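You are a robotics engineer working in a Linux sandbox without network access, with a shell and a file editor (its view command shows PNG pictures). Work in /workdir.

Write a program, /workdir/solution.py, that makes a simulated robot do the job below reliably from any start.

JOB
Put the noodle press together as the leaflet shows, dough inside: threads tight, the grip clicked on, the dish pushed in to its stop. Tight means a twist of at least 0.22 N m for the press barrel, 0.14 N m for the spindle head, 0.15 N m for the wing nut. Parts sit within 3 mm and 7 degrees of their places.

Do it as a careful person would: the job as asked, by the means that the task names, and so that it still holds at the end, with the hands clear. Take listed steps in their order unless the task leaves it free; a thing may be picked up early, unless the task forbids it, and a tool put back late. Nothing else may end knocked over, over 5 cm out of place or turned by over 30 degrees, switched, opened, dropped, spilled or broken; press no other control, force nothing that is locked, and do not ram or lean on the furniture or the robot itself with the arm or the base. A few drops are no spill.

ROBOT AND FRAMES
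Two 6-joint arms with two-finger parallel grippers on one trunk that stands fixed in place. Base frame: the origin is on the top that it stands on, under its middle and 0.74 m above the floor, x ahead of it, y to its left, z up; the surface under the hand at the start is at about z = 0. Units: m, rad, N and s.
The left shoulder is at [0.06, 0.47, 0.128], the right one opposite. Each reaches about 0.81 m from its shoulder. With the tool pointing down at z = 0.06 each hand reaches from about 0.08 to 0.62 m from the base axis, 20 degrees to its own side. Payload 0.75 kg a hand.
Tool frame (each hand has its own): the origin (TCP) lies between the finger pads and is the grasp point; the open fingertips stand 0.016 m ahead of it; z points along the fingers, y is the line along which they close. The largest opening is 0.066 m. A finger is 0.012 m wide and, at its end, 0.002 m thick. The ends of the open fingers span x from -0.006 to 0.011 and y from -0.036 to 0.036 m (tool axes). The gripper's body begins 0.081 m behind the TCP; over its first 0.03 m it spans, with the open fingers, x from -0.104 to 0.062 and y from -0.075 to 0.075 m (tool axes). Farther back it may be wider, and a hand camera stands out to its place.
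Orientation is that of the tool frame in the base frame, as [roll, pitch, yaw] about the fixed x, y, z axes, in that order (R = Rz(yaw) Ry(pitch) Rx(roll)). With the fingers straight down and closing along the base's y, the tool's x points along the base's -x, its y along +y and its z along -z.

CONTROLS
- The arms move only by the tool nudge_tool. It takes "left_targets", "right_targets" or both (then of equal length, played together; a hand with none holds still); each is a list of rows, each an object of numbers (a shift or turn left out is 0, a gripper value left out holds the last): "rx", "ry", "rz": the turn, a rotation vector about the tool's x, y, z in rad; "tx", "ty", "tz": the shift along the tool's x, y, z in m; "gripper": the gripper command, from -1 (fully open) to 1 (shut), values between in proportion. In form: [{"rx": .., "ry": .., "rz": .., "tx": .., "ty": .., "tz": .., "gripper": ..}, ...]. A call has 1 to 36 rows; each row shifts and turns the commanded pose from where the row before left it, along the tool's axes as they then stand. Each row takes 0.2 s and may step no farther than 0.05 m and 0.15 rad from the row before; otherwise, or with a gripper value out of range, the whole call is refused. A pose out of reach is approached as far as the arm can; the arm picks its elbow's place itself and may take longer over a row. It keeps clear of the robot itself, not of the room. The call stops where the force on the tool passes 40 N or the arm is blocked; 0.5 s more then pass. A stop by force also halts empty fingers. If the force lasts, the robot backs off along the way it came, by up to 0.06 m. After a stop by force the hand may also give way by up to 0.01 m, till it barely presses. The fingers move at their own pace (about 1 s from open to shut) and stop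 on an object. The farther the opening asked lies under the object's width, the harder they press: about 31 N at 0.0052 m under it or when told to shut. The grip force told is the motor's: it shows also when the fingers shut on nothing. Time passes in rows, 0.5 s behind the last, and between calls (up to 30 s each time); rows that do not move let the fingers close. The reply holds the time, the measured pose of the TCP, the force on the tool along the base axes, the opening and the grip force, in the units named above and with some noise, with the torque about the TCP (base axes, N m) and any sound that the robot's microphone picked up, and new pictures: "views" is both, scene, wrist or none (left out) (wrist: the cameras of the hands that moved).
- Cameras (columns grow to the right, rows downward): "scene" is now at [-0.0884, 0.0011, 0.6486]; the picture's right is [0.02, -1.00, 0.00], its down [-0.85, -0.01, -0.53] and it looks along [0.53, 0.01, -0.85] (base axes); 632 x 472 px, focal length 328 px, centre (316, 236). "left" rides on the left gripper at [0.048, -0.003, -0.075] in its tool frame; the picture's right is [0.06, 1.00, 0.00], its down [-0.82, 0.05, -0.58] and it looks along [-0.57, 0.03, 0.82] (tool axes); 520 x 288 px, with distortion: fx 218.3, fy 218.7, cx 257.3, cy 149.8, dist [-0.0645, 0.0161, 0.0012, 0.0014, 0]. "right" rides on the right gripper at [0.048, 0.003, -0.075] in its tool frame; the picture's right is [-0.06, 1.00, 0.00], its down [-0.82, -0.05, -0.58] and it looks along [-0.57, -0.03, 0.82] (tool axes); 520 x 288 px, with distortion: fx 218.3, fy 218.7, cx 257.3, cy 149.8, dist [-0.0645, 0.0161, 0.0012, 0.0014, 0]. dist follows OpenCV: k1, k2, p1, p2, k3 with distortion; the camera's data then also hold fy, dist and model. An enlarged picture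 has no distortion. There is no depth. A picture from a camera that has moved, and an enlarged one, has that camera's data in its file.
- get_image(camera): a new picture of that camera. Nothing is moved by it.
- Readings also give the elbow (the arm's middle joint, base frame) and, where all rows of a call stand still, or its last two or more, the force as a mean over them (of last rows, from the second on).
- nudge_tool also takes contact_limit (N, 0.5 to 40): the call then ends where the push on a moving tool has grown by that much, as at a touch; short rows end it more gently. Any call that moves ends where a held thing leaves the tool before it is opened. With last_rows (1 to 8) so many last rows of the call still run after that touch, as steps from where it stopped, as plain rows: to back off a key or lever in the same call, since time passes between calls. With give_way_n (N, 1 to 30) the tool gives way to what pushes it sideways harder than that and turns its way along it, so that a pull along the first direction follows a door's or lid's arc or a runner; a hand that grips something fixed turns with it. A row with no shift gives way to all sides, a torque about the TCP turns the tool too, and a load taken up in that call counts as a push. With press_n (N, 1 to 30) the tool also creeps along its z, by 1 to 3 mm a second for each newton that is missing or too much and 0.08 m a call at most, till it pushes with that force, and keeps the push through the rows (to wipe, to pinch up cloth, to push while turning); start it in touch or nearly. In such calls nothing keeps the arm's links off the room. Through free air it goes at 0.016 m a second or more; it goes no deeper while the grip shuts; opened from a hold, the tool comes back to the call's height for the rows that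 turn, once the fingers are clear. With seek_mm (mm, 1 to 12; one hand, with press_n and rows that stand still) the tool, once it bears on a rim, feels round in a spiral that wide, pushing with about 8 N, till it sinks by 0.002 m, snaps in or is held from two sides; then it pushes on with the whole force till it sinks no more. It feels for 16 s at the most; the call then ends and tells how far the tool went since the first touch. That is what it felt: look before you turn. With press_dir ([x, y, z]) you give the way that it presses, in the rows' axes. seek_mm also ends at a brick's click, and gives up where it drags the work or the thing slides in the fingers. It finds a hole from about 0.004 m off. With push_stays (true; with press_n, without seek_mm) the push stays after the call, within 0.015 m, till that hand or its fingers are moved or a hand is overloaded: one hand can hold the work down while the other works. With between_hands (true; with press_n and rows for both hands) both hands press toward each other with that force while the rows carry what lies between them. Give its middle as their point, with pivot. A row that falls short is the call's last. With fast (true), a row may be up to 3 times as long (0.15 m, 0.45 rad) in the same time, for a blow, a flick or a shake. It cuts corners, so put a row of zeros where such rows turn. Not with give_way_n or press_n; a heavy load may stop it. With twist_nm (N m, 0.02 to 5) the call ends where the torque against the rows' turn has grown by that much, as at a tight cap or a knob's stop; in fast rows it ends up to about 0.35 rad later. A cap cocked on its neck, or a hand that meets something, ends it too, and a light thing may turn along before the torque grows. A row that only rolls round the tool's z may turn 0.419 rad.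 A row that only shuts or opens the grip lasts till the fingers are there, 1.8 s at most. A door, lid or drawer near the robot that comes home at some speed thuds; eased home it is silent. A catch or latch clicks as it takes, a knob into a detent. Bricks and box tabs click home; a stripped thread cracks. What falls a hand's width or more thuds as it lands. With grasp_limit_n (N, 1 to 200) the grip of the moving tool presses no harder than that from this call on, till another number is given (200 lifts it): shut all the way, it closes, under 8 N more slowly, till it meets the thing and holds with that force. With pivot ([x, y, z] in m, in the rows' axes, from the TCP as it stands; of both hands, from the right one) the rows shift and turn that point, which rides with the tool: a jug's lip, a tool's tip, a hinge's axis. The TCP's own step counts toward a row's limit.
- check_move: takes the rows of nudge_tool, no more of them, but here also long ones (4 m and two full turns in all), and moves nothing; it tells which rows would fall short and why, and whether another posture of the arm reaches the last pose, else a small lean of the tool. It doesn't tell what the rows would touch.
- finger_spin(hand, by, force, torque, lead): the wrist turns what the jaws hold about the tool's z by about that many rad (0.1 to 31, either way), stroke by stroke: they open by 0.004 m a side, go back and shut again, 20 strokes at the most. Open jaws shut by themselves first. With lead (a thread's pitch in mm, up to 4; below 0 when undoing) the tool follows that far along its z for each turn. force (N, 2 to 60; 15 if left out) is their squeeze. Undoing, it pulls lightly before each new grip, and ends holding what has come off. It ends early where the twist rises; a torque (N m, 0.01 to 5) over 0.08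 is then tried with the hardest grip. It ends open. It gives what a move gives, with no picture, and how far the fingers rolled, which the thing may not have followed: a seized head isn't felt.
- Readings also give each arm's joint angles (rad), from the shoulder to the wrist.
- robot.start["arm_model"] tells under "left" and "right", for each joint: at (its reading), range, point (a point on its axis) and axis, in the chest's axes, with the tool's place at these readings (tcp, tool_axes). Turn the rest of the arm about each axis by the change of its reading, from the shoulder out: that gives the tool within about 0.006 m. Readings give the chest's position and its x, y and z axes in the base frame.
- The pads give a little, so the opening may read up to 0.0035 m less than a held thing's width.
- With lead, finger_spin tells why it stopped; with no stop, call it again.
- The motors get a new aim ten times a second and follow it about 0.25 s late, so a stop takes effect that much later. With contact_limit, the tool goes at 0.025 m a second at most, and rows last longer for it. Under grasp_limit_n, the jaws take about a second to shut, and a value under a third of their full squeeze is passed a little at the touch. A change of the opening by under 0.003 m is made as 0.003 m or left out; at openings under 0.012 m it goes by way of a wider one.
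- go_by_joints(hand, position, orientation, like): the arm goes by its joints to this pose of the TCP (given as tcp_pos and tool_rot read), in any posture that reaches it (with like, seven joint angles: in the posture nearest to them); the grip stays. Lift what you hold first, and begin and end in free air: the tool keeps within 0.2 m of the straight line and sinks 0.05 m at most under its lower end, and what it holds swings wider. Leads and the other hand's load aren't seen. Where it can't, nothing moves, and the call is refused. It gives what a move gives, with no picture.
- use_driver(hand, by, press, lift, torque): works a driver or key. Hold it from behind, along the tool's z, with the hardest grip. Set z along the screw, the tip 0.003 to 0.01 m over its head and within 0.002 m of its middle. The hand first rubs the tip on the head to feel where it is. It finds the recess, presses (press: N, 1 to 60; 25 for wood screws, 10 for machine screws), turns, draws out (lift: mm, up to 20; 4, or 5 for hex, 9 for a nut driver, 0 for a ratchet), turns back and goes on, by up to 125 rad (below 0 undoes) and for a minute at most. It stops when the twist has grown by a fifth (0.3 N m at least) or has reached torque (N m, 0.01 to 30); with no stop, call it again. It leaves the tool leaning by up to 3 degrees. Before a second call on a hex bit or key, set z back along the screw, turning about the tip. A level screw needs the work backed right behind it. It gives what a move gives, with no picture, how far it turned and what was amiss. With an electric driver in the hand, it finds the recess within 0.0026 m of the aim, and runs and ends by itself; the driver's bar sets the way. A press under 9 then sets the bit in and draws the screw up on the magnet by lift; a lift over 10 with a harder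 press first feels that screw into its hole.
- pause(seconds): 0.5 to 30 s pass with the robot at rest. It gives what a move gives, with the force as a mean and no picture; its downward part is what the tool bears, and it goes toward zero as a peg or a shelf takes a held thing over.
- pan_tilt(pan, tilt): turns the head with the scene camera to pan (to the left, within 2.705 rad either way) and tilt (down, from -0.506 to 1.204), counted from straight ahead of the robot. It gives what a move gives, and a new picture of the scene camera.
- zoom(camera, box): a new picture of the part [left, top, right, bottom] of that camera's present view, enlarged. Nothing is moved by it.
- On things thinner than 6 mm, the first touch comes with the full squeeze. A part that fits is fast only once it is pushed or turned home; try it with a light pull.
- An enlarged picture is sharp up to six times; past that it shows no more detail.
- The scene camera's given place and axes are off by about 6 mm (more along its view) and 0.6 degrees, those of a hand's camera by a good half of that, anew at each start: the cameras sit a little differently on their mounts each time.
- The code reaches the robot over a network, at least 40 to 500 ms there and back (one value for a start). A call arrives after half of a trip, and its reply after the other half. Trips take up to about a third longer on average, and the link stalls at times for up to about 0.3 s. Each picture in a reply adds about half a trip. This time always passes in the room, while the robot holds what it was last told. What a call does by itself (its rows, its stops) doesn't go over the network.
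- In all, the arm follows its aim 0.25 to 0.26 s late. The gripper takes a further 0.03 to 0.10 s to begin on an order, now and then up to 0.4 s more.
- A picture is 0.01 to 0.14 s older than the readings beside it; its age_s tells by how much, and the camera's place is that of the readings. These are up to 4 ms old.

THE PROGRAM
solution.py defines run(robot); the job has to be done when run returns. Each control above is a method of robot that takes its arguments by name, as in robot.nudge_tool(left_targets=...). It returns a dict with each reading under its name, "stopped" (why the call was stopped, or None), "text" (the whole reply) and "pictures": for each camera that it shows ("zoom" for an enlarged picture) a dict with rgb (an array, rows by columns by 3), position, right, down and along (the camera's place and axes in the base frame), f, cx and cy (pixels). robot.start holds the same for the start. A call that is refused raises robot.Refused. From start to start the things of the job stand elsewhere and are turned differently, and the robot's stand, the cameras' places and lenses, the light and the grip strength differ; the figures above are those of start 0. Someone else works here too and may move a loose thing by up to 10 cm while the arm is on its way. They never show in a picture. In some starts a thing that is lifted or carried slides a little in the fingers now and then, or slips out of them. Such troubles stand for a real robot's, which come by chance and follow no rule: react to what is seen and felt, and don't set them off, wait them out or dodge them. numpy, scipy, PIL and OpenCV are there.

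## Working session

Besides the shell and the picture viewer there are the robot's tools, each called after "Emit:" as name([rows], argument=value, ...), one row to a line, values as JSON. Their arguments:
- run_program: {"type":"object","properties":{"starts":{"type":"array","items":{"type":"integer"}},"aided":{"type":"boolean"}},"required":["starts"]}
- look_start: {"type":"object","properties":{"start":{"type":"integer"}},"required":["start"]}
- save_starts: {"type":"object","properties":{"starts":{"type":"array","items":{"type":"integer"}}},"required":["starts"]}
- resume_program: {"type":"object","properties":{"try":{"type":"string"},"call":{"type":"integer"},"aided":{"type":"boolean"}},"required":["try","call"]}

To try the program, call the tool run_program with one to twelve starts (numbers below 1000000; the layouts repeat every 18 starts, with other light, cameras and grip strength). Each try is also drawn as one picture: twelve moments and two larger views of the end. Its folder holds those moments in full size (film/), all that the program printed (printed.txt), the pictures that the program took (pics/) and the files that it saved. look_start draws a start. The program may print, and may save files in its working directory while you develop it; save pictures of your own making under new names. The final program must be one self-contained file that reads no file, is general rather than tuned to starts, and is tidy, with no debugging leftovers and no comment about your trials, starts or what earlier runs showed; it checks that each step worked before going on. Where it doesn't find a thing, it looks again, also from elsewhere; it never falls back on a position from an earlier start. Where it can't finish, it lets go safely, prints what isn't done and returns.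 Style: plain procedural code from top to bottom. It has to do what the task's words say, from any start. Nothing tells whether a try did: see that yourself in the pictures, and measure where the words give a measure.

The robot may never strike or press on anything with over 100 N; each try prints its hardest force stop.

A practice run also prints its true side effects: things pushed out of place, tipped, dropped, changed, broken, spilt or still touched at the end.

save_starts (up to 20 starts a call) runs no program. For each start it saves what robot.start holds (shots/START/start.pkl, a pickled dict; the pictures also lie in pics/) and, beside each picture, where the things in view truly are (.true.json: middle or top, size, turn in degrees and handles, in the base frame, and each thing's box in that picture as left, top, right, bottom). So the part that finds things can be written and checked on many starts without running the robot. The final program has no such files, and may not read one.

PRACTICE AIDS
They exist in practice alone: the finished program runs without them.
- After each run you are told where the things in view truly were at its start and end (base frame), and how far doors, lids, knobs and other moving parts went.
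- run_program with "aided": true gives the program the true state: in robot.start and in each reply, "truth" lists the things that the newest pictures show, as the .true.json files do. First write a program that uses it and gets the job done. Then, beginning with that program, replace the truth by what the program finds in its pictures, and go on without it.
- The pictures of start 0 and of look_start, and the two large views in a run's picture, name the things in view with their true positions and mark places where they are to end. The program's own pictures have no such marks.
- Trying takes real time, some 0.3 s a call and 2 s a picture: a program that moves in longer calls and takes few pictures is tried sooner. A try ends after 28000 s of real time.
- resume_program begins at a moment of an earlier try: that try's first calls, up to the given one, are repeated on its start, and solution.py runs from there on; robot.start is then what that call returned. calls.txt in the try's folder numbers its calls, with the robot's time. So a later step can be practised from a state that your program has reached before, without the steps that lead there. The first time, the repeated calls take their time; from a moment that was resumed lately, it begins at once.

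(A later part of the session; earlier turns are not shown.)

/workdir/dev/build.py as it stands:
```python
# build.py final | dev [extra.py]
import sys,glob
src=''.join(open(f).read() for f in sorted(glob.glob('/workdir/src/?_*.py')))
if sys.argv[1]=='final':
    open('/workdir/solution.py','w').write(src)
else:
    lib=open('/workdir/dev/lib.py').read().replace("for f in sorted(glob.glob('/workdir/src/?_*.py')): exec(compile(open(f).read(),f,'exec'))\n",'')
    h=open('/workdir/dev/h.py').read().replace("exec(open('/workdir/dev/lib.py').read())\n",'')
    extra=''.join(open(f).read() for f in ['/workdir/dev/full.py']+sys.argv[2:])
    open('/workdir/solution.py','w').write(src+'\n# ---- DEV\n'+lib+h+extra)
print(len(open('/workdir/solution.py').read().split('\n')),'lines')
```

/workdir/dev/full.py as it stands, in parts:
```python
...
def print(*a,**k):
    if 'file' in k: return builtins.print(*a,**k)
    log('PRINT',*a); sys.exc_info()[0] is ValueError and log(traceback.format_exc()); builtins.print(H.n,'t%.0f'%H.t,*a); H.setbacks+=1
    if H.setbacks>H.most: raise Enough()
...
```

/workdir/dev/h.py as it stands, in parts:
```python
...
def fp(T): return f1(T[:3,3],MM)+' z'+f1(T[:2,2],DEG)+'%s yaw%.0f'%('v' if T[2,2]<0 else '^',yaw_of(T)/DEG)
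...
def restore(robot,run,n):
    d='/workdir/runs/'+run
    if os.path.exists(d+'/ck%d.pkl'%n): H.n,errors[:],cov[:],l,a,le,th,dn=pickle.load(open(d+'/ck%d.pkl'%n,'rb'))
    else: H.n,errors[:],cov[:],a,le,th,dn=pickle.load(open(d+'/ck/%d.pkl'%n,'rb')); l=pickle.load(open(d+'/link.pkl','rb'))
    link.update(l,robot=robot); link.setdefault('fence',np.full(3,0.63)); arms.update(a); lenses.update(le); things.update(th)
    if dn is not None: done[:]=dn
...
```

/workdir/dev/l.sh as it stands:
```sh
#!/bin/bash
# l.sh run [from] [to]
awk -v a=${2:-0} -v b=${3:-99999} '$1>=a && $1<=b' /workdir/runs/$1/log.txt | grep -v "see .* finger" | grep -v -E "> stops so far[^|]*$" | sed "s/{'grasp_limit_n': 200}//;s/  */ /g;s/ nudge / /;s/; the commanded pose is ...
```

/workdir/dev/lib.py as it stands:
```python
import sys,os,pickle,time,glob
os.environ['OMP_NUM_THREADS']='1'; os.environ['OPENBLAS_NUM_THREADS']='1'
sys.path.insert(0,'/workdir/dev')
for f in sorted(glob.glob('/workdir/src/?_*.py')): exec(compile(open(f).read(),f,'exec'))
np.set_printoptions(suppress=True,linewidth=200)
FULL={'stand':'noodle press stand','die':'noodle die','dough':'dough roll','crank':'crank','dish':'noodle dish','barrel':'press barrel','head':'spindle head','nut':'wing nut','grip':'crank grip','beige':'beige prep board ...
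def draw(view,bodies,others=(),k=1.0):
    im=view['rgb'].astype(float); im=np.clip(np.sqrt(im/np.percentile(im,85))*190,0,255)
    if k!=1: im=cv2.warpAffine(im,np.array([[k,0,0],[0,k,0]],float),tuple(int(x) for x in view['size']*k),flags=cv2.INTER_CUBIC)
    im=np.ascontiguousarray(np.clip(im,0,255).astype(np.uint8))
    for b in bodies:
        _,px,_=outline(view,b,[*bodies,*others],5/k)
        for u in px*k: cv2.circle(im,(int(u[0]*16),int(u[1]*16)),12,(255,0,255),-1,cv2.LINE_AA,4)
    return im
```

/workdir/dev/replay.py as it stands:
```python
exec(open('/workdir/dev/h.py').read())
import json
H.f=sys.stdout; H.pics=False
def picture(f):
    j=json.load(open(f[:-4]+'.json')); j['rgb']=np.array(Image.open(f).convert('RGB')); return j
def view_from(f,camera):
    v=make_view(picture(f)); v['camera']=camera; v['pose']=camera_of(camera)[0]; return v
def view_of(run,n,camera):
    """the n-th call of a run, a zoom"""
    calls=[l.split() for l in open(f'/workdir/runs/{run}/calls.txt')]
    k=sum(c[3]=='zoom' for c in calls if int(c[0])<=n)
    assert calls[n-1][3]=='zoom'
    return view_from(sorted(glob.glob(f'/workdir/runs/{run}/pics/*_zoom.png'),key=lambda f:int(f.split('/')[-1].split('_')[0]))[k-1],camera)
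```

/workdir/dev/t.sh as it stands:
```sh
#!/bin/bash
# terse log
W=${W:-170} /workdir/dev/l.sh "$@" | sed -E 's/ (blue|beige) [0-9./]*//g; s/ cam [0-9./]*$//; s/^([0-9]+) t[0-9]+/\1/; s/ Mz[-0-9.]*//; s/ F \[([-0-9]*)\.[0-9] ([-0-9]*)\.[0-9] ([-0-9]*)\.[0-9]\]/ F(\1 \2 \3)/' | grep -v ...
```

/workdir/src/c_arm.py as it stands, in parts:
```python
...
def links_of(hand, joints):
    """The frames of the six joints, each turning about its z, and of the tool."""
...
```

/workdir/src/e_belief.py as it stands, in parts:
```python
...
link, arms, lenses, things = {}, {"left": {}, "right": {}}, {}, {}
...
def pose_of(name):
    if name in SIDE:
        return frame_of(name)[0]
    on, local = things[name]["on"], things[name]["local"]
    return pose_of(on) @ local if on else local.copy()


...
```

```bash
cd /workdir; awk 'length>120{print FILENAME": "FNR}' src/*.py; python dev/build.py dev; cat dev/full.py | head -60
```

```text
2403 lines
import traceback,builtins,sys
H.auto=True; H.setbacks=0; H.most=9; H.resume=None; H.stop=None
class Enough(Exception): pass
def print(*a,**k):
    if 'file' in k: return builtins.print(*a,**k)
    log('PRINT',*a); sys.exc_info()[0] is ValueError and log(traceback.format_exc()); builtins.print(H.n,'t%.0f'%H.t,*a); H.setbacks+=1
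    if H.setbacks>H.most: raise Enough()
_carry_out=carry_out
def carry_out(title,*a):
    log('STEP',title)
    if title==H.stop: raise Enough()
    return _carry_out(title,*a)
def _traced(fn):
    def g(*a,**k):
        log('  DO',fn.__name__,*[x if isinstance(x,str) else '%s%+.0f c%.1f'%(x['hand'][0].upper(),x.get('tilt',0)/DEG,x['cost']) if isinstance(x,dict) else fp(x) if getattr(x,'shape',0)==(4,4) else '' for x in a])
        return fn(*a,**k)
    g.__name__=fn.__name__; return g
for _n in ('take','set_down','drag_stand','screw','release_on','put_away','search','locate','lower','shove','review_mounted'): globals()[_n]=_traced(globals()[_n])
_require=require
def require(name,good,*a):
    log('  MISFIT',name,f1(misfit_of(name)),good); return _require(name,good,*a)
_run=run
def run(robot):
    t0=time.process_time()
    try:
        if H.resume:
            restore(robot,*H.resume[:2]); link.setdefault('reserved',np.zeros((0,2)))
            if callable(H.resume[2]): return H.resume[2]()
            left=list(STEPS); left=left[left.index(H.resume[2]):]
            while left and carry_out(left[0],STEPS[left[0]]): left.pop(0)
            free_hands()
            for h in SIDE: park(h)
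        else: _run(robot)
    except Enough: pass
    except Exception:
        log(traceback.format_exc()); builtins.print(traceback.format_exc()[-700:])
    finally:
        state(); log('END cpu %.0f'%(time.process_time()-t0))
_tighten=tighten
def tighten(hand,twist):
    r=_tighten(hand,twist); log('  TIGHT',hand,'%.2f'%twist,r,'felt %.2f'%twist_in(H.r,hand),'turned %.2f'%link['turned']); return r
_stroke=stroke
def stroke(name,hand):
    r=_stroke(name,hand); log('  stroke',name,'%.2f'%link['turned'],r,f1(misfit_of(name))); return r
_dii=dough_is_inside
def dough_is_inside():
    r=_dii(); log('  DOUGH inside',r); return r
```

Emit:
run_program(starts=[40,43,44,47,48,49,50,53,55,56,57,60])

```text
start 40: the program ran to its end; ended at 1078 s after 626 calls; force stops 0; side effects: none; picture: runs/045_start40/film.png
truly, at the start (base frame, m): noodle press stand middle [0.304, -0.152, 0.028], turned -58.0 degrees; noodle die middle [0.099, 0.022, 0.005], turned -39.0 degrees; dough roll middle [0.122, 0.283, 0.019], turned -143.0 degrees; crank middle [0.2, -0.385, 0.033], turned 26.0 degrees; noodle dish middle [0.256, -0.528, 0.018], turned 151.0 degrees; press barrel middle [0.324, 0.222, 0.036], turned -156.0 degrees; spindle head middle [0.37, 0.142, 0.037], turned 73.0 degrees; wing nut middle [0.355, -0.289, 0.016], turned 154.0 degrees; crank grip middle [0.417, -0.457, 0.011], turned -9.0 degrees; beige prep board middle [0.311, 0.17, 0.004], turned -92.0 degrees; noodle press leaflet middle [0.55, -0.092, 0.133], turned -89.0 degrees; blue prep board middle [0.278, -0.424, 0.008], turned -82.0 degrees
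truly, at the end (base frame, m): noodle press stand middle [0.221, -0.081, 0.028], turned -54.0 degrees; crank middle [0.248, -0.094, 0.174], turned -71.0 degrees; noodle dish middle [0.219, -0.083, 0.018], turned -53.0 degrees; press barrel middle [0.239, -0.068, 0.082], turned 88.0 degrees; spindle head middle [0.239, -0.068, 0.143], turned 20.0 degrees; wing nut middle [0.239, -0.068, 0.183], turned 58.0 degrees; crank grip middle [0.257, -0.122, 0.189], turned -25.0 degrees; napkin middle [0.294, 0.453, 0.019], its own corners [[0.289, 0.467, 0.001], [0.229, 0.382, 0.001], [0.384, 0.416, 0.001], [0.348, 0.58, -0.017]], 23% lying open; blue prep board middle [0.279, -0.424, 0.008], turned -83.0 degrees; beige prep board middle [0.311, 0.17, 0.004], turned -92.0 degrees
626 t1078 The noodle press is put together.

start 43: the program ran to its end; ended at 1103 s after 573 calls; force stops 0; side effects: none; picture: runs/045_start43/film.png
truly, at the start (base frame, m): noodle press stand middle [0.422, 0.043, 0.028], turned 112.0 degrees; noodle die middle [0.408, 0.181, 0.013], turned 78.0 degrees; dough roll middle [0.178, 0.179, 0.019], turned 123.0 degrees; crank middle [0.37, -0.449, 0.017], turned 137.0 degrees; noodle dish middle [0.481, -0.362, 0.018], turned -164.0 degrees; press barrel middle [0.374, 0.324, 0.036], turned -93.0 degrees; spindle head middle [0.455, 0.255, 0.049], turned 88.0 degrees; wing nut middle [0.339, -0.086, 0.009], turned -23.0 degrees; crank grip middle [0.498, -0.15, 0.019], turned -125.0 degrees; blue prep board middle [0.403, -0.273, 0.008], turned -89.0 degrees; beige prep board middle [0.407, 0.302, 0.004], turned -92.0 degrees; noodle press leaflet middle [0.642, 0.012, 0.133], turned -90.0 degrees
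truly, at the end (base frame, m): noodle press stand middle [0.222, 0.016, 0.028], turned 93.0 degrees; noodle die middle [0.2, 0.014, 0.057], turned 117.0 degrees; crank middle [0.189, 0.04, 0.174], turned 113.0 degrees; noodle dish middle [0.224, 0.016, 0.018], turned -88.0 degrees; press barrel middle [0.2, 0.015, 0.082], turned -20.0 degrees; spindle head middle [0.2, 0.015, 0.143], turned 24.0 degrees; wing nut middle [0.2, 0.015, 0.183], turned 113.0 degrees; crank grip middle [0.178, 0.067, 0.189], turned -102.0 degrees; napkin middle [0.394, 0.603, 0.019], its own corners [[0.389, 0.617, 0.001], [0.329, 0.532, 0.001], [0.484, 0.566, 0.001], [0.448, 0.73, -0.017]], 23% lying open; beige prep board middle [0.407, 0.302, 0.004], turned -92.0 degrees; blue prep board middle [0.403, -0.273, 0.008], turned -89.0 degrees
573 t1102 The noodle press is put together.

start 44: the program ran to its end; ended at 971 s after 534 calls; force stops 0; side effects: none; picture: runs/045_start44/film.png
truly, at the start (base frame, m): noodle press stand middle [0.321, 0.087, 0.028], turned -25.0 degrees; noodle die middle [0.352, 0.451, 0.013], turned 104.0 degrees; dough roll middle [0.361, 0.248, 0.027], turned -34.0 degrees; crank middle [0.128, -0.259, 0.025], turned 77.0 degrees; noodle dish middle [0.261, -0.342, 0.017], turned 151.0 degrees; press barrel middle [0.241, 0.338, 0.036], turned -146.0 degrees; spindle head middle [0.329, 0.343, 0.037], turned 78.0 degrees; wing nut middle [0.417, -0.174, 0.009], turned -104.0 degrees; crank grip middle [0.298, -0.101, 0.019], turned -157.0 degrees; noodle press leaflet middle [0.542, 0.086, 0.133], turned -87.0 degrees; blue prep board middle [0.239, -0.194, 0.008], turned -94.0 degrees; beige prep board middle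 [0.295, 0.357, 0.004], turned -89.0 degrees
truly, at the end (base frame, m): noodle press stand middle [0.211, 0.063, 0.028], turned -28.0 degrees; noodle die middle [0.222, 0.082, 0.057], turned 170.0 degrees; dough roll middle [0.221, 0.083, 0.081], turned 78.0 degrees; crank middle [0.226, 0.11, 0.174], turned 81.0 degrees; noodle dish middle [0.211, 0.062, 0.018], turned 152.0 degrees; press barrel middle [0.222, 0.082, 0.082], turned 118.0 degrees; spindle head middle [0.222, 0.082, 0.143], turned 173.0 degrees; wing nut middle [0.222, 0.082, 0.182], turned 174.0 degrees; crank grip middle [0.23, 0.138, 0.189], turned -107.0 degrees; napkin middle [0.293, 0.653, 0.019], its own corners [[0.288, 0.667, 0.001], [0.229, 0.582, 0.001], [0.384, 0.616, 0.001], [0.348, 0.78, -0.017]], 23% lying open; beige prep board middle [0.295, 0.357, 0.004], turned -89.0 degrees; blue prep board middle [0.239, -0.194, 0.008], turned -94.0 degrees
534 t971 The noodle press is put together.

start 47: the program ran to its end; ended at 1197 s after 553 calls; force stops 0; side effects: none; picture: runs/045_start47/film.png
truly, at the start (base frame, m): noodle press stand middle [0.373, 0.024, 0.028], turned 85.0 degrees; noodle die middle [0.211, 0.482, 0.005], turned -52.0 degrees; dough roll middle [0.216, 0.165, 0.023], turned 97.0 degrees; crank middle [0.426, -0.227, 0.025], turned -53.0 degrees; noodle dish middle [0.256, -0.327, 0.018], turned 155.0 degrees; press barrel middle [0.334, 0.327, 0.036], turned -90.0 degrees; spindle head middle [0.328, 0.262, 0.037], turned -126.0 degrees; wing nut middle [0.177, -0.077, 0.009], turned 139.0 degrees; crank grip middle [0.338, -0.069, 0.011], turned 172.0 degrees; blue prep board middle [0.363, -0.244, 0.008], turned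 -90.0 degrees; beige prep board middle [0.317, 0.297, 0.004], turned -111.0 degrees; noodle press leaflet middle [0.593, 0.025, 0.133], turned -90.0 degrees
truly, at the end (base frame, m): noodle press stand middle [0.229, 0.048, 0.028], turned 90.0 degrees; crank middle [0.218, 0.073, 0.174], turned 65.0 degrees; noodle dish middle [0.23, 0.048, 0.018], turned 91.0 degrees; press barrel middle [0.207, 0.048, 0.082], turned 93.0 degrees; spindle head middle [0.207, 0.048, 0.143], turned 155.0 degrees; wing nut middle [0.207, 0.048, 0.183], turned 166.0 degrees; crank grip middle [0.231, 0.099, 0.189], turned -16.0 degrees; napkin middle [0.343, 0.603, 0.019], its own corners [[0.338, 0.617, 0.001], [0.279, 0.532, 0.001], [0.434, 0.566, 0.001], [0.398, 0.73, -0.017]], 23% lying open; beige prep board middle [0.317, 0.297, 0.004], turned -111.0 degrees; blue prep board middle [0.363, -0.244, 0.008], turned -90.0 degrees
553 t1195 The noodle press is put together.

start 48: the program ran to its end; ended at 1206 s after 562 calls; force stops 0; side effects: none; picture: runs/045_start48/film.png
truly, at the start (base frame, m): noodle press stand middle [0.436, -0.124, 0.028], turned 82.0 degrees; noodle die middle [0.166, 0.34, 0.005], turned -160.0 degrees; dough roll middle [0.267, 0.147, 0.027], turned 148.0 degrees; crank middle [0.291, -0.071, 0.017], turned 110.0 degrees; noodle dish middle [0.42, -0.483, 0.018], turned 102.0 degrees; press barrel middle [0.371, 0.271, 0.036], turned 87.0 degrees; spindle head middle [0.403, 0.194, 0.049], turned 97.0 degrees; wing nut middle [0.352, -0.286, 0.016], turned 33.0 degrees; crank grip middle [0.533, -0.273, 0.011], turned -124.0 degrees; beige prep board middle [0.349, 0.233, 0.004], turned -83.0 degrees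; blue prep board middle [0.381, -0.381, 0.008], turned -83.0 degrees; noodle press leaflet middle [0.65, -0.052, 0.133], turned -91.0 degrees
truly, at the end (base frame, m): noodle press stand middle [0.242, -0.009, 0.028], turned 82.0 degrees; dough roll middle [0.221, -0.007, 0.081], turned -63.0 degrees; crank middle [0.198, 0.011, 0.174], turned 142.0 degrees; noodle dish middle [0.243, -0.009, 0.018], turned -98.0 degrees; press barrel middle [0.22, -0.006, 0.082], turned 31.0 degrees; spindle head middle [0.22, -0.006, 0.143], turned 53.0 degrees; wing nut middle [0.22, -0.006, 0.183], turned 163.0 degrees; crank grip middle [0.175, 0.029, 0.189], turned -82.0 degrees; napkin middle [0.393, 0.503, 0.019], its own corners [[0.388, 0.517, 0.001], [0.329, 0.432, 0.001], [0.484, 0.466, 0.001], [0.448, 0.63, -0.017]], 23% lying open; blue prep board middle [0.385, -0.379, 0.008], turned -84.0 degrees; beige prep board middle [0.349, 0.233, 0.004], turned -83.0 degrees
512 t1114 the dish: the dish is not where it was
562 t1204 The noodle press is put together.

start 49: the program ran to its end; ended at 1069 s after 586 calls; force stops 0; side effects: none; picture: runs/045_start49/film.png
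truly, at the start (base frame, m): noodle press stand middle [0.385, 0.093, 0.028], turned -97.0 degrees; noodle die middle [0.234, 0.002, 0.005], turned 30.0 degrees; dough roll middle [0.372, 0.261, 0.027], turned 125.0 degrees; crank middle [0.312, -0.124, 0.029], turned -116.0 degrees; noodle dish middle [0.417, -0.29, 0.018], turned 70.0 degrees; press barrel middle [0.291, 0.355, 0.046], turned 86.0 degrees; spindle head middle [0.415, 0.354, 0.037], turned -64.0 degrees; wing nut middle [0.19, -0.159, 0.009], turned 107.0 degrees; crank grip middle [0.192, -0.084, 0.011], turned -155.0 degrees; beige prep board middle [0.351, 0.35, 0.004], turned -94.0 degrees; blue prep board middle [0.348, -0.21, 0.008], turned -90.0 degrees; noodle press leaflet middle [0.593, 0.075, 0.133], turned -90.0 degrees
truly, at the end (base frame, m): noodle press stand middle [0.258, 0.042, 0.028], turned -94.0 degrees; dough roll middle [0.28, 0.042, 0.081], turned 87.0 degrees; crank middle [0.283, 0.068, 0.174], turned 84.0 degrees; noodle dish middle [0.256, 0.042, 0.018], turned -95.0 degrees; press barrel middle [0.28, 0.041, 0.082], turned -64.0 degrees; spindle head middle [0.28, 0.041, 0.143], turned 174.0 degrees; wing nut middle [0.28, 0.041, 0.182], turned 174.0 degrees; crank grip middle [0.286, 0.097, 0.189], turned -107.0 degrees; napkin middle [0.343, 0.653, 0.019], its own corners [[0.338, 0.667, 0.001], [0.279, 0.582, 0.001], [0.434, 0.616, 0.001], [0.398, 0.78, -0.017]], 23% lying open; beige prep board middle [0.35, 0.35, 0.004], turned -94.0 degrees; blue prep board middle [0.348, -0.21, 0.008], turned -90.0 degrees
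360 t632 the wing nut: the nut is not where it was
586 t1069 The noodle press is put together.

start 50: the program ran to its end; ended at 999 s after 570 calls; force stops 0; side effects: none; picture: runs/045_start50/film.png
truly, at the start (base frame, m): noodle press stand middle [0.375, -0.035, 0.028], turned -106.0 degrees; noodle die middle [0.163, 0.118, 0.005], turned 33.0 degrees; dough roll middle [0.316, 0.33, 0.027], turned 72.0 degrees; crank middle [0.324, -0.22, 0.022], turned 110.0 degrees; noodle dish middle [0.422, -0.438, 0.018], turned 79.0 degrees; press barrel middle [0.298, 0.152, 0.036], turned 19.0 degrees; spindle head middle [0.397, 0.205, 0.037], turned 175.0 degrees; wing nut middle [0.192, -0.002, 0.009], turned -67.0 degrees; crank grip middle [0.187, -0.2, 0.011], turned 156.0 degrees; beige prep board middle [0.346, 0.21, 0.004], turned -90.0 degrees; noodle press leaflet middle [0.593, -0.075, 0.133], turned -90.0 degrees; blue prep board middle [0.35, -0.384, 0.008], turned -83.0 degrees; napkin middle [0.344, 0.503, 0.019], its own corners [[0.339, 0.517, 0.001], [0.279, 0.432, 0.001], [0.434, 0.466, 0.001], [0.398, 0.63, -0.017]], 23% lying open
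truly, at the end (base frame, m): noodle press stand middle [0.312, -0.065, 0.028], turned -101.0 degrees; dough roll middle [0.333, -0.071, 0.081], turned -23.0 degrees; crank middle [0.326, -0.096, 0.174], turned -107.0 degrees; noodle dish middle [0.31, -0.067, 0.018], turned 79.0 degrees; press barrel middle [0.334, -0.069, 0.082], turned 42.0 degrees; spindle head middle [0.334, -0.069, 0.143], turned 164.0 degrees; wing nut middle [0.334, -0.069, 0.182], turned 52.0 degrees; crank grip middle [0.318, -0.124, 0.189], turned -131.0 degrees; napkin middle [0.344, 0.503, 0.019], its own corners [[0.339, 0.517, 0.001], [0.279, 0.432, 0.001], [0.434, 0.466, 0.001], [0.398, 0.63, -0.017]], 23% lying open; blue prep board middle [0.35, -0.384, 0.008], turned -83.0 degrees; beige prep board middle [0.346, 0.21, 0.004], turned -90.0 degrees
564 t996 the dish: the dish does not seem to sit in its place
570 t996 The noodle press is put together.

start 53: the program ran to its end; ended at 1202 s after 642 calls; force stops 0; side effects: none; picture: runs/045_start53/film.png
truly, at the start (base frame, m): noodle press stand middle [0.384, 0.048, 0.028], turned 88.0 degrees; noodle die middle [0.287, 0.235, 0.013], turned -23.0 degrees; dough roll middle [0.109, 0.225, 0.019], turned 5.0 degrees; crank middle [0.206, -0.205, 0.025], turned -133.0 degrees; noodle dish middle [0.228, -0.36, 0.018], turned -156.0 degrees; press barrel middle [0.335, 0.406, 0.036], turned 124.0 degrees; spindle head middle [0.407, 0.312, 0.049], turned 91.0 degrees; wing nut middle [0.219, 0.01, 0.009], turned 112.0 degrees; crank grip middle [0.364, -0.378, 0.019], turned -44.0 degrees; blue prep board middle [0.304, -0.253, 0.008], turned -110.0 degrees; noodle press leaflet middle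 [0.591, 0.097, 0.133], turned -89.0 degrees; beige prep board middle [0.356, 0.356, 0.004], turned -89.0 degrees
truly, at the end (base frame, m): noodle press stand middle [0.227, 0.018, 0.028], turned 82.0 degrees; noodle die middle [0.204, 0.021, 0.057], turned 138.0 degrees; crank middle [0.205, 0.049, 0.174], turned 88.0 degrees; noodle dish middle [0.228, 0.018, 0.018], turned 82.0 degrees; press barrel middle [0.205, 0.021, 0.082], turned 39.0 degrees; spindle head middle [0.205, 0.021, 0.143], turned 89.0 degrees; wing nut middle [0.205, 0.021, 0.183], turned -58.0 degrees; crank grip middle [0.207, 0.078, 0.189], turned -22.0 degrees; napkin middle [0.343, 0.653, 0.019], its own corners [[0.338, 0.667, 0.001], [0.279, 0.582, 0.001], [0.434, 0.616, 0.001], [0.398, 0.78, -0.017]], 23% lying open; beige prep board middle [0.355, 0.356, 0.004], turned -89.0 degrees; blue prep board middle [0.321, -0.245, 0.008], turned -110.0 degrees
88 t159 the die: stopped in row 13 (left hand): the held thing left the tool; the commanded pose is now the measured one
542 t1017 the dish: stopped in row 13 (right hand): the arm was blocked (upper arm on something outside); the commanded pose is now the measured one
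563 t1055 the dish: stopped in row 7 (right hand): the held thing left the tool; the commanded pose is now the measured one
582 t1094 the dish: stopped in row 8 (right hand): the arm was blocked; the commanded pose is now the measured one
642 t1201 The noodle press is put together.

start 55: the program ran to its end; ended at 1146 s after 576 calls; force stops 0; side effects: none; picture: runs/045_start55/film.png
truly, at the start (base frame, m): noodle press stand middle [0.321, 0.012, 0.028], turned -84.0 degrees; noodle die middle [0.372, 0.355, 0.013], turned 10.0 degrees; dough roll middle [0.107, 0.249, 0.019], turned 68.0 degrees; crank middle [0.293, 0.148, 0.022], turned 60.0 degrees; noodle dish middle [0.229, -0.415, 0.016], turned -13.0 degrees; press barrel middle [0.287, 0.362, 0.036], turned -41.0 degrees; spindle head middle [0.349, 0.272, 0.049], turned 87.0 degrees; wing nut middle [0.347, -0.108, 0.016], turned 146.0 degrees; crank grip middle [0.215, -0.107, 0.016], turned 49.0 degrees; noodle press leaflet middle [0.548, 0.038, 0.133], turned -89.0 degrees; blue prep board middle [0.266, -0.251, 0.008], turned -87.0 degrees; beige prep board middle [0.302, 0.32, 0.004], turned -93.0 degrees
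truly, at the end (base frame, m): noodle press stand middle [0.253, 0.028, 0.028], turned -75.0 degrees; noodle die middle [0.275, 0.034, 0.057], turned -150.0 degrees; crank middle [0.296, 0.052, 0.174], turned 40.0 degrees; noodle dish middle [0.252, 0.028, 0.018], turned -75.0 degrees; press barrel middle [0.275, 0.034, 0.082], turned -174.0 degrees; spindle head middle [0.275, 0.034, 0.143], turned 42.0 degrees; wing nut middle [0.275, 0.034, 0.182], turned -180.0 degrees; crank grip middle [0.318, 0.071, 0.189], turned 96.0 degrees; napkin middle [0.294, 0.603, 0.019], its own corners [[0.289, 0.617, 0.001], [0.229, 0.532, 0.001], [0.384, 0.566, 0.001], [0.348, 0.73, -0.017]], 23% lying open; beige prep board middle [0.302, 0.32, 0.004], turned -93.0 degrees; blue prep board middle [0.265, -0.25, 0.008], turned -86.0 degrees
116 t230 the barrel: stopped in row 7 (left hand): the held thing left the tool; the commanded pose is now the measured one
349 t672 the wing nut: the nut has slid in the fingers
576 t1145 The noodle press is put together.

start 56: the program ran to its end; ended at 1076 s after 578 calls; force stops 0; side effects: none; picture: runs/045_start56/film.png
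truly, at the start (base frame, m): noodle press stand middle [0.392, 0.032, 0.028], turned -95.0 degrees; noodle die middle [0.213, 0.285, 0.009], turned 72.0 degrees; dough roll middle [0.352, 0.182, 0.019], turned 10.0 degrees; crank middle [0.197, 0.177, 0.017], turned -143.0 degrees; noodle dish middle [0.305, -0.345, 0.018], turned -163.0 degrees; press barrel middle [0.348, 0.416, 0.036], turned -118.0 degrees; spindle head middle [0.396, 0.32, 0.049], turned 88.0 degrees; wing nut middle [0.379, -0.141, 0.017], turned 172.0 degrees; crank grip middle [0.196, -0.102, 0.011], turned 135.0 degrees; blue prep board middle [0.355, -0.205, 0.008], turned -94.0 degrees; beige prep board middle [0.348, 0.367, 0.004], turned -92.0 degrees; noodle press leaflet middle [0.6, 0.089, 0.133], turned -90.0 degrees
truly, at the end (base frame, m): noodle press stand middle [0.31, 0.058, 0.028], turned -93.0 degrees; dough roll middle [0.331, 0.055, 0.081], turned -160.0 degrees; crank middle [0.349, 0.079, 0.174], turned 52.0 degrees; noodle dish middle [0.309, 0.058, 0.018], turned 87.0 degrees; press barrel middle [0.332, 0.057, 0.082], turned 155.0 degrees; spindle head middle [0.332, 0.057, 0.143], turned -127.0 degrees; wing nut middle [0.332, 0.057, 0.183], turned -56.0 degrees; crank grip middle [0.367, 0.102, 0.189], turned 59.0 degrees; napkin middle [0.344, 0.653, 0.019], its own corners [[0.339, 0.667, 0.001], [0.279, 0.582, 0.001], [0.434, 0.616, 0.001], [0.398, 0.78, -0.017]], 23% lying open; beige prep board middle [0.348, 0.367, 0.004], turned -92.0 degrees; blue prep board middle [0.355, -0.205, 0.008], turned -94.0 degrees
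46 t84 the die: the stand is not where it was
305 t567 the wing nut: the nut is not between the fingers
578 t1075 The noodle press is put together.

start 57: the program ran to its end; ended at 1373 s after 738 calls; force stops 0; side effects: none; picture: runs/045_start57/film.png
truly, at the start (base frame, m): noodle press stand middle [0.384, -0.098, 0.028], turned -72.0 degrees; noodle die middle [0.155, 0.337, 0.005], turned 101.0 degrees; dough roll middle [0.286, 0.121, 0.027], turned -132.0 degrees; crank middle [0.252, -0.279, 0.028], turned 170.0 degrees; noodle dish middle [0.274, -0.362, 0.018], turned -90.0 degrees; press barrel middle [0.293, 0.212, 0.046], turned 85.0 degrees; spindle head middle [0.375, 0.215, 0.037], turned -157.0 degrees; wing nut middle [0.402, -0.572, 0.009], turned -121.0 degrees; crank grip middle [0.484, -0.386, 0.011], turned -78.0 degrees; beige prep board middle [0.353, 0.207, 0.004], turned -95.0 degrees; blue prep board middle [0.335, -0.35, 0.008], turned -89.0 degrees; noodle press leaflet middle [0.593, -0.075, 0.133], turned -90.0 degrees
truly, at the end (base frame, m): noodle press stand middle [0.214, -0.02, 0.028], turned -67.0 degrees; dough roll middle [0.235, -0.01, 0.081], turned -103.0 degrees; crank middle [0.215, 0.009, 0.174], turned 132.0 degrees; noodle dish middle [0.212, -0.019, 0.018], turned 113.0 degrees; press barrel middle [0.234, -0.011, 0.082], turned -63.0 degrees; spindle head middle [0.234, -0.011, 0.143], turned 43.0 degrees; wing nut middle [0.234, -0.011, 0.182], turned 86.0 degrees; crank grip middle [0.196, 0.031, 0.189], turned -103.0 degrees; napkin middle [0.344, 0.503, 0.019], its own corners [[0.339, 0.517, 0.001], [0.279, 0.432, 0.001], [0.434, 0.466, 0.001], [0.398, 0.63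, -0.017]], 23% lying open; blue prep board middle [0.324, -0.359, 0.008], turned -87.0 degrees; beige prep board middle [0.353, 0.207, 0.004], turned -95.0 degrees
313 t600 the crank: stopped in row 7 (left hand): the held thing left the tool; the commanded pose is now the measured one
342 t654 the crank: stopped in row 7 (right hand): the held thing left the tool; the commanded pose is now the measured one
738 t1372 The noodle press is put together.

start 60: the program ran to its end; ended at 1183 s after 667 calls; force stops 0; side effects: none; picture: runs/045_start60/film.png
truly, at the start (base frame, m): noodle press stand middle [0.426, 0.102, 0.028], turned -89.0 degrees; noodle die middle [0.243, 0.32, 0.005], turned -81.0 degrees; dough roll middle [0.376, 0.226, 0.027], turned 51.0 degrees; crank middle [0.293, -0.06, 0.01], turned -174.0 degrees; noodle dish middle [0.286, -0.376, 0.018], turned 63.0 degrees; press barrel middle [0.352, 0.357, 0.046], turned 90.0 degrees; spindle head middle [0.437, 0.365, 0.037], turned 27.0 degrees; wing nut middle [0.228, -0.267, 0.008], turned -18.0 degrees; crank grip middle [0.524, -0.103, 0.011], turned -152.0 degrees; blue prep board middle [0.361, -0.237, 0.008], turned -93.0 degrees; beige prep board middle [0.412, 0.356, 0.004], turned -90.0 degrees; noodle press leaflet middle [0.643, 0.075, 0.133], turned -90.0 degrees
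truly, at the end (base frame, m): noodle press stand middle [0.292, 0.055, 0.028], turned -82.0 degrees; noodle die middle [0.314, 0.058, 0.057], turned -73.0 degrees; dough roll middle [0.314, 0.058, 0.081], turned 53.0 degrees; crank middle [0.325, 0.084, 0.174], turned 67.0 degrees; noodle dish middle [0.29, 0.055, 0.018], turned -82.0 degrees; press barrel middle [0.314, 0.058, 0.082], turned -135.0 degrees; spindle head middle [0.314, 0.058, 0.143], turned 68.0 degrees; wing nut middle [0.314, 0.058, 0.182], turned 92.0 degrees; crank grip middle [0.336, 0.11, 0.189], turned 9.0 degrees; napkin middle [0.394, 0.653, 0.019], its own corners [[0.389, 0.667, 0.001], [0.329, 0.582, 0.001], [0.484, 0.616, 0.001], [0.448, 0.78, -0.017]], 23% lying open; beige prep board middle [0.412, 0.356, 0.004], turned -90.0 degrees; blue prep board middle [0.364, -0.234, 0.008], turned -93.0 degrees
546 t975 the grip: the grip is not where it was
667 t1182 The noodle press is put together.
```

```bash
cd /workdir; W=170 dev/t.sh 045_start53 524 590 | grep -v "see " | cut -c1-190 | head -90
```

```text
524 L 10 {press_n: 4, press_dir: [-0.003461793451399005, -0.0038104246075140514, 0.9999867482374004]} [229.4 69.3 224.0] z[0.9 -1.2]v yaw72 F(4 -9 8) 
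525 L 10 {press_n: 12, press_dir: [0.014926675984840923, -0.021893025067538256, 0.9996488832572343]} [230.5 69.6 223.8] z[1.5 -2.5]v yaw72 F(2 -3 16) 
526 L 10 {press_n: 16, press_dir: [0.03419637133186629, -0.038791238570412195, 0.9986620289156419]} [229.8 70.0 222.8] z[1.7 -3.2]v yaw72 F(0 -1 20) w
526 > heard: snap
527 L 20 {press_n: 1, press_dir: [0.04474307468146061, -0.04520168463940972, 0.9979753829498044]} [229.3 69.7 223.0] z[1.2 -2.2]v yaw72 F(-2 6 1) w0.0
528 L 7 [229.9 69.2 243.2] z[0.7 -1.0]v yaw72 F(-4 11 -5) w0.0/24 
529 L 20 [247.9 498.7 278.4] z[-0.1 -1.0]v yaw180 F(5 0 3) w0.0/24 
530 MISFIT grip [0.0 0.0 0.0] True
530 STEP the dish
532 DO take dish R-15 c1.4
533 R 1 [247.6 -501.5 276.2] z[0.5 1.7]v yaw180 F(4 0 4) w23.1/0 
534 R 19 [257.6 -293.4 93.9] z[-4.4 -19.0]v yaw118 F(0 -1 3) w23.1/0 
536 R 8 [254.7 -303.5 57.1] z[-4.4 -18.5]v yaw117 F(0 1 2) w23.1/0 
538 R 6 [252.9 -312.3 29.9] z[-4.1 -17.9]v yaw117 F(-0 1 3) w23.1/0 
539 R 1 [253.1 -313.9 28.8] z[-4.2 -17.8]v yaw117 F(2 3 2) w2.3/33 
540 R 7 [252.2 -314.2 62.4] z[-4.4 -17.7]v yaw117 F(-0 0 -7) w2.3/33 
542 R 36 [250.5 -233.7 328.0] z[21.7 32.8]v yaw124 F(-0 -1 -1) w2.3/33 stopped in row 13 (right hand): the arm was blocked (upper arm on something out
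542 > the right upper arm leant on something, up to 33 N | stopped in row 13 (right hand): the arm was blocked (upper arm on something outside)
542 PRINT the dish: stopped in row 13 (right hand): the arm was blocked (upper arm on something outside)
542 DO put_away dish
543 R 7 [250.7 -234.3 366.3] z[21.7 32.7]v yaw124 F(-3 -3 -7) w2.3/33 
544 R 12 [280.2 -275.3 85.6] z[-4.3 -17.2]v yaw117 F(0 -0 2) w2.3/33 
545 R 10 [279.9 -278.5 34.1] z[-4.2 -18.0]v yaw118 F(0 1 3) w2.3/33 
546 R 10 {press_n: 3, press_dir: [0.2486725064369936, 0.20461452721959236, 0.946728514302303]} [280.0 -278.7 29.0] z[-4.1 -17.9]v yaw118 F(-0 -0 4) w2
547 R 1 [278.8 -280.3 32.6] z[-4.4 -18.1]v yaw118 F(-3 -1 12) w65.0/0 
548 R 1 [278.8 -280.3 32.7] z[-4.4 -18.1]v yaw118 F(-3 -1 11) w65.0/0 
549 R 8 [283.0 -268.2 76.4] z[-5.2 -18.7]v yaw117 F(-0 -0 -6) w66.0/0 
550 R 18 [248.9 -498.5 278.3] z[-0.3 0.7]v yaw-179 F(1 2 -4) w66.0/0 
553 DO locate dish
554 DO take dish R-15 c1.3
555 R 1 [249.2 -498.7 279.5] z[-0.0 1.0]v yaw-179 F(2 1 -2) w22.4/0 
556 R 18 [302.7 -252.6 94.3] z[-3.5 -18.8]v yaw118 F(-5 -7 -0) w22.4/0 
558 R 7 [296.2 -261.5 56.2] z[-4.1 -18.3]v yaw118 F(1 2 2) w22.4/0 
560 R 6 [295.8 -272.3 30.6] z[-4.2 -18.1]v yaw118 F(0 1 4) w22.4/0 
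561 R 4 [295.3 -271.0 29.7] z[-4.2 -17.6]v yaw118 F(4 5 -4) w22.4/0 
562 R 1 [295.3 -271.1 29.9] z[-4.2 -17.6]v yaw118 F(4 4 0) w2.3/33 
563 R 7 [295.2 -271.9 65.4] z[-4.0 -17.8]v yaw117 F(-1 -2 -1) w0.0/26 stopped in row 7 (right hand): the held thing left the tool
563 PRINT the dish: stopped in row 7 (right hand): the held thing left the tool
564 R 1 [295.6 -272.1 65.5] z[-4.0 -17.9]v yaw117 F(-0 0 -0) w18.2/0 
565 R 8 [298.8 -257.9 110.3] z[-4.3 -18.0]v yaw117 F(0 0 -6) w18.2/0 
566 R 18 [248.1 -498.6 278.2] z[0.1 1.0]v yaw-180 F(5 1 4) w18.2/0 
568 DO locate dish
569 DO take dish R-15 c1.4
570 R 1 [247.4 -499.3 278.4] z[0.3 1.1]v yaw-180 F(5 1 4) w23.1/0 
571 R 18 [296.8 -250.0 97.7] z[-2.3 -19.0]v yaw123 F(-3 -4 0) w23.1/0 
573 R 8 [293.0 -259.6 57.5] z[-2.4 -18.7]v yaw124 F(-0 2 3) w23.1/0 
575 R 6 [293.5 -270.1 30.6] z[-2.4 -18.2]v yaw124 F(0 1 3) w23.1/0 
576 R 1 [293.7 -270.6 29.6] z[-2.3 -18.3]v yaw123 F(0 0 3) w2.3/33 
577 R 7 [293.0 -271.9 63.4] z[-2.1 -18.2]v yaw123 F(-0 -0 -7) w2.3/33 
579 R 36 [384.9 -160.8 128.9] z[0.4 -0.2]v yaw-31 F(-9 -6 -3) w2.3/33 
580 R 18 [409.2 -62.1 48.1] z[-12.1 9.3]v yaw-7 F(15 -3 -2) w2.3/33 
582 R 9 [393.8 -44.1 40.4] z[-21.2 9.5]v yaw-3 F(13 12 2) w2.3/32 stopped in row 8 (right hand): the arm was blocked
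582 PRINT the dish: stopped in row 8 (right hand): the arm was blocked
582 DO put_away dish
583 R 8 [395.3 -46.9 79.1] z[-20.5 9.1]v yaw-3 F(0 0 -7) w2.3/33 
584 R 36 [356.1 -309.7 139.3] z[2.4 -20.8]v yaw148 F(8 6 -0) w2.3/33 
585 R 7 [300.2 -280.3 101.5] z[-2.2 -17.7]v yaw123 F(3 2 2) w2.3/33 
586 R 9 [299.6 -279.6 56.5] z[-1.7 -17.7]v yaw123 F(1 0 4) w2.3/33 
587 R 10 {press_n: 3, press_dir: [0.24661645419783437, 0.18874706853737075, 0.9505550318826557]} [300.2 -278.9 55.5] z[-1.4 -17.8]v yaw124 F(0 0 7) w2
588 R 1 [299.1 -279.5 53.5] z[-1.7 -17.9]v yaw123 F(0 -1 2) w65.7/0 
589 R 1 [299.1 -279.5 53.4] z[-1.7 -17.9]v yaw123 F(0 -1 2) w65.7/0 
590 R 8 [297.6 -266.1 94.3] z[-2.6 -18.4]v yaw123 F(-0 -1 -6) w65.7/0 
```

```bash
cd /workdir; for r in runs/045_*; do echo -n "$r: "; grep -E "TIGHT" $r/log.txt | awk '{printf "%s/%s/%s ", $5,$6,$8}'; grep -E "MISFIT dish" $r/log.txt | tail -1 | cut -d' ' -f5-; done
```

```text
runs/045_start40: 0.44/True/0.47 0.28/True/0.30 0.30/True/0.32 MISFIT dish [0.6 0.1 0.1] True
runs/045_start43: 0.44/True/0.50 0.28/True/0.33 0.30/True/0.34 MISFIT dish [0.3 0.0 0.2] True
runs/045_start44: 0.44/True/0.48 0.28/True/0.41 0.30/True/0.34 MISFIT dish [0.6 0.1 0.1] True
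runs/045_start47: 0.44/True/0.47 0.28/True/0.33 0.30/True/0.41 MISFIT dish [0.5 -0.0 0.2] True
runs/045_start48: 0.44/True/0.46 0.28/True/0.31 0.30/True/0.30 MISFIT dish [0.5 0.1 0.2] True
runs/045_start49: 0.44/True/0.51 0.28/True/0.38 0.30/True/0.43 MISFIT dish [0.4 0.1 0.1] True
runs/045_start50: 0.44/True/0.46 0.28/True/0.30 0.30/True/0.31 MISFIT dish [2.3 0.0 0.2] False
runs/045_start53: 0.44/True/0.45 0.28/True/0.36 0.30/True/0.31 MISFIT dish [0.1 0.0 0.1] True
runs/045_start55: 0.44/True/0.51 0.28/True/0.38 0.30/True/0.38 MISFIT dish [1.1 0.1 0.1] True
runs/045_start56: 0.44/True/0.47 0.28/True/0.37 0.30/True/0.30 MISFIT dish [0.6 0.0 0.1] True
runs/045_start57: 0.44/True/0.48 0.28/True/0.55 0.30/True/0.32 MISFIT dish [1.9 0.1 0.1] True
runs/045_start60: 0.44/True/0.46 0.28/True/0.42 0.30/True/0.32 MISFIT dish [0.4 0.1 0.1] True
```

```bash
cd /workdir; grep -l -E "leant|was blocked" runs/03[7-9]*/log.txt runs/04*/log.txt; grep -h -E "leant" runs/0[34]*/log.txt | cut -c1-200 | head -20; cat > /tmp/b.py <<'EOF'
exec(open('/workdir/dev/replay.py').read())
run='045_start53'
for n in (540,542,543,580,582):
    restore(None,run,n); j=arms['right']['joints']; L=links_of('right',j); print(n,j.round(2),'elbow',L[2][:3,3].round(3),'wrist',L[4][:3,3].round(3),link['fence'].round(2)); print('  dish',fp(pose_of('dish')),'stand',fp(pose_of('stand')))
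EOF
python /tmp/b.py; sed -n 542p runs/045_start53/calls.txt | cut -c1-300; ls runs/045_start53/film
```

```text
runs/045_start53/log.txt
542 t1017     > the right upper arm leant on something, up to 33 N | stopped in row 13 (right hand): the arm was blocked (upper arm on something outside); the commanded pose is now the measured one
540 [ 0.79 -0.03  2.23 -0.12  1.22  2.04] elbow [ 0.096 -0.433  0.43 ] wrist [ 0.267 -0.261  0.253] [0.73 0.79 0.64]
  dish [231.7 -356.2 42.0] z[-0.2 -0.4]^ yaw114 stand [231.1 16.2 -0.3] z[0.2 -0.1]^ yaw-4
542 [ 0.8  -0.64  1.98  0.18  1.05  1.92] elbow [-0.032 -0.565  0.404] wrist [ 0.171 -0.356  0.474] [0.73 0.79 0.64]
  dish [250.6 -240.4 277.5] z[-19.9 -45.1]^ yaw135 stand [231.1 16.2 -0.3] z[0.2 -0.1]^ yaw-4
543 [ 0.8  -0.61  1.82  0.17  1.17  1.95] elbow [-0.025 -0.557  0.408] wrist [ 0.171 -0.356  0.513] [0.73 0.79 0.64]
  dish [250.4 -241.0 315.8] z[-20.0 -45.0]^ yaw135 stand [231.1 16.2 -0.3] z[0.2 -0.1]^ yaw-4
580 [ 0.75  0.72  1.08  0.31  1.37 -2.28] elbow [ 0.239 -0.304  0.313] wrist [ 0.453 -0.106  0.242] [0.73 0.79 0.64]
  dish [385.5 -23.0 25.5] z[-1.5 1.5]^ yaw-9 stand [231.1 16.2 -0.3] z[0.2 -0.1]^ yaw-4
582 [ 0.75  0.85  0.92  0.43  1.54 -2.31] elbow [ 0.254 -0.29   0.282] wrist [ 0.469 -0.089  0.225] [0.73 0.79 0.64]
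  dish [367.1 -5.3 16.9] z[-3.2 0.9]^ yaw-7 stand [231.1 16.2 -0.3] z[0.2 -0.1]^ yaw-4
542 1016.7 s nudge_tool
00_0s.png
01_39s.png
02_93s.png
03_134s.png
04_190s.png
05_275s.png
06_397s.png
07_553s.png
08_764s.png
09_900s.png
10_1055s.png
11_1202s.png
```

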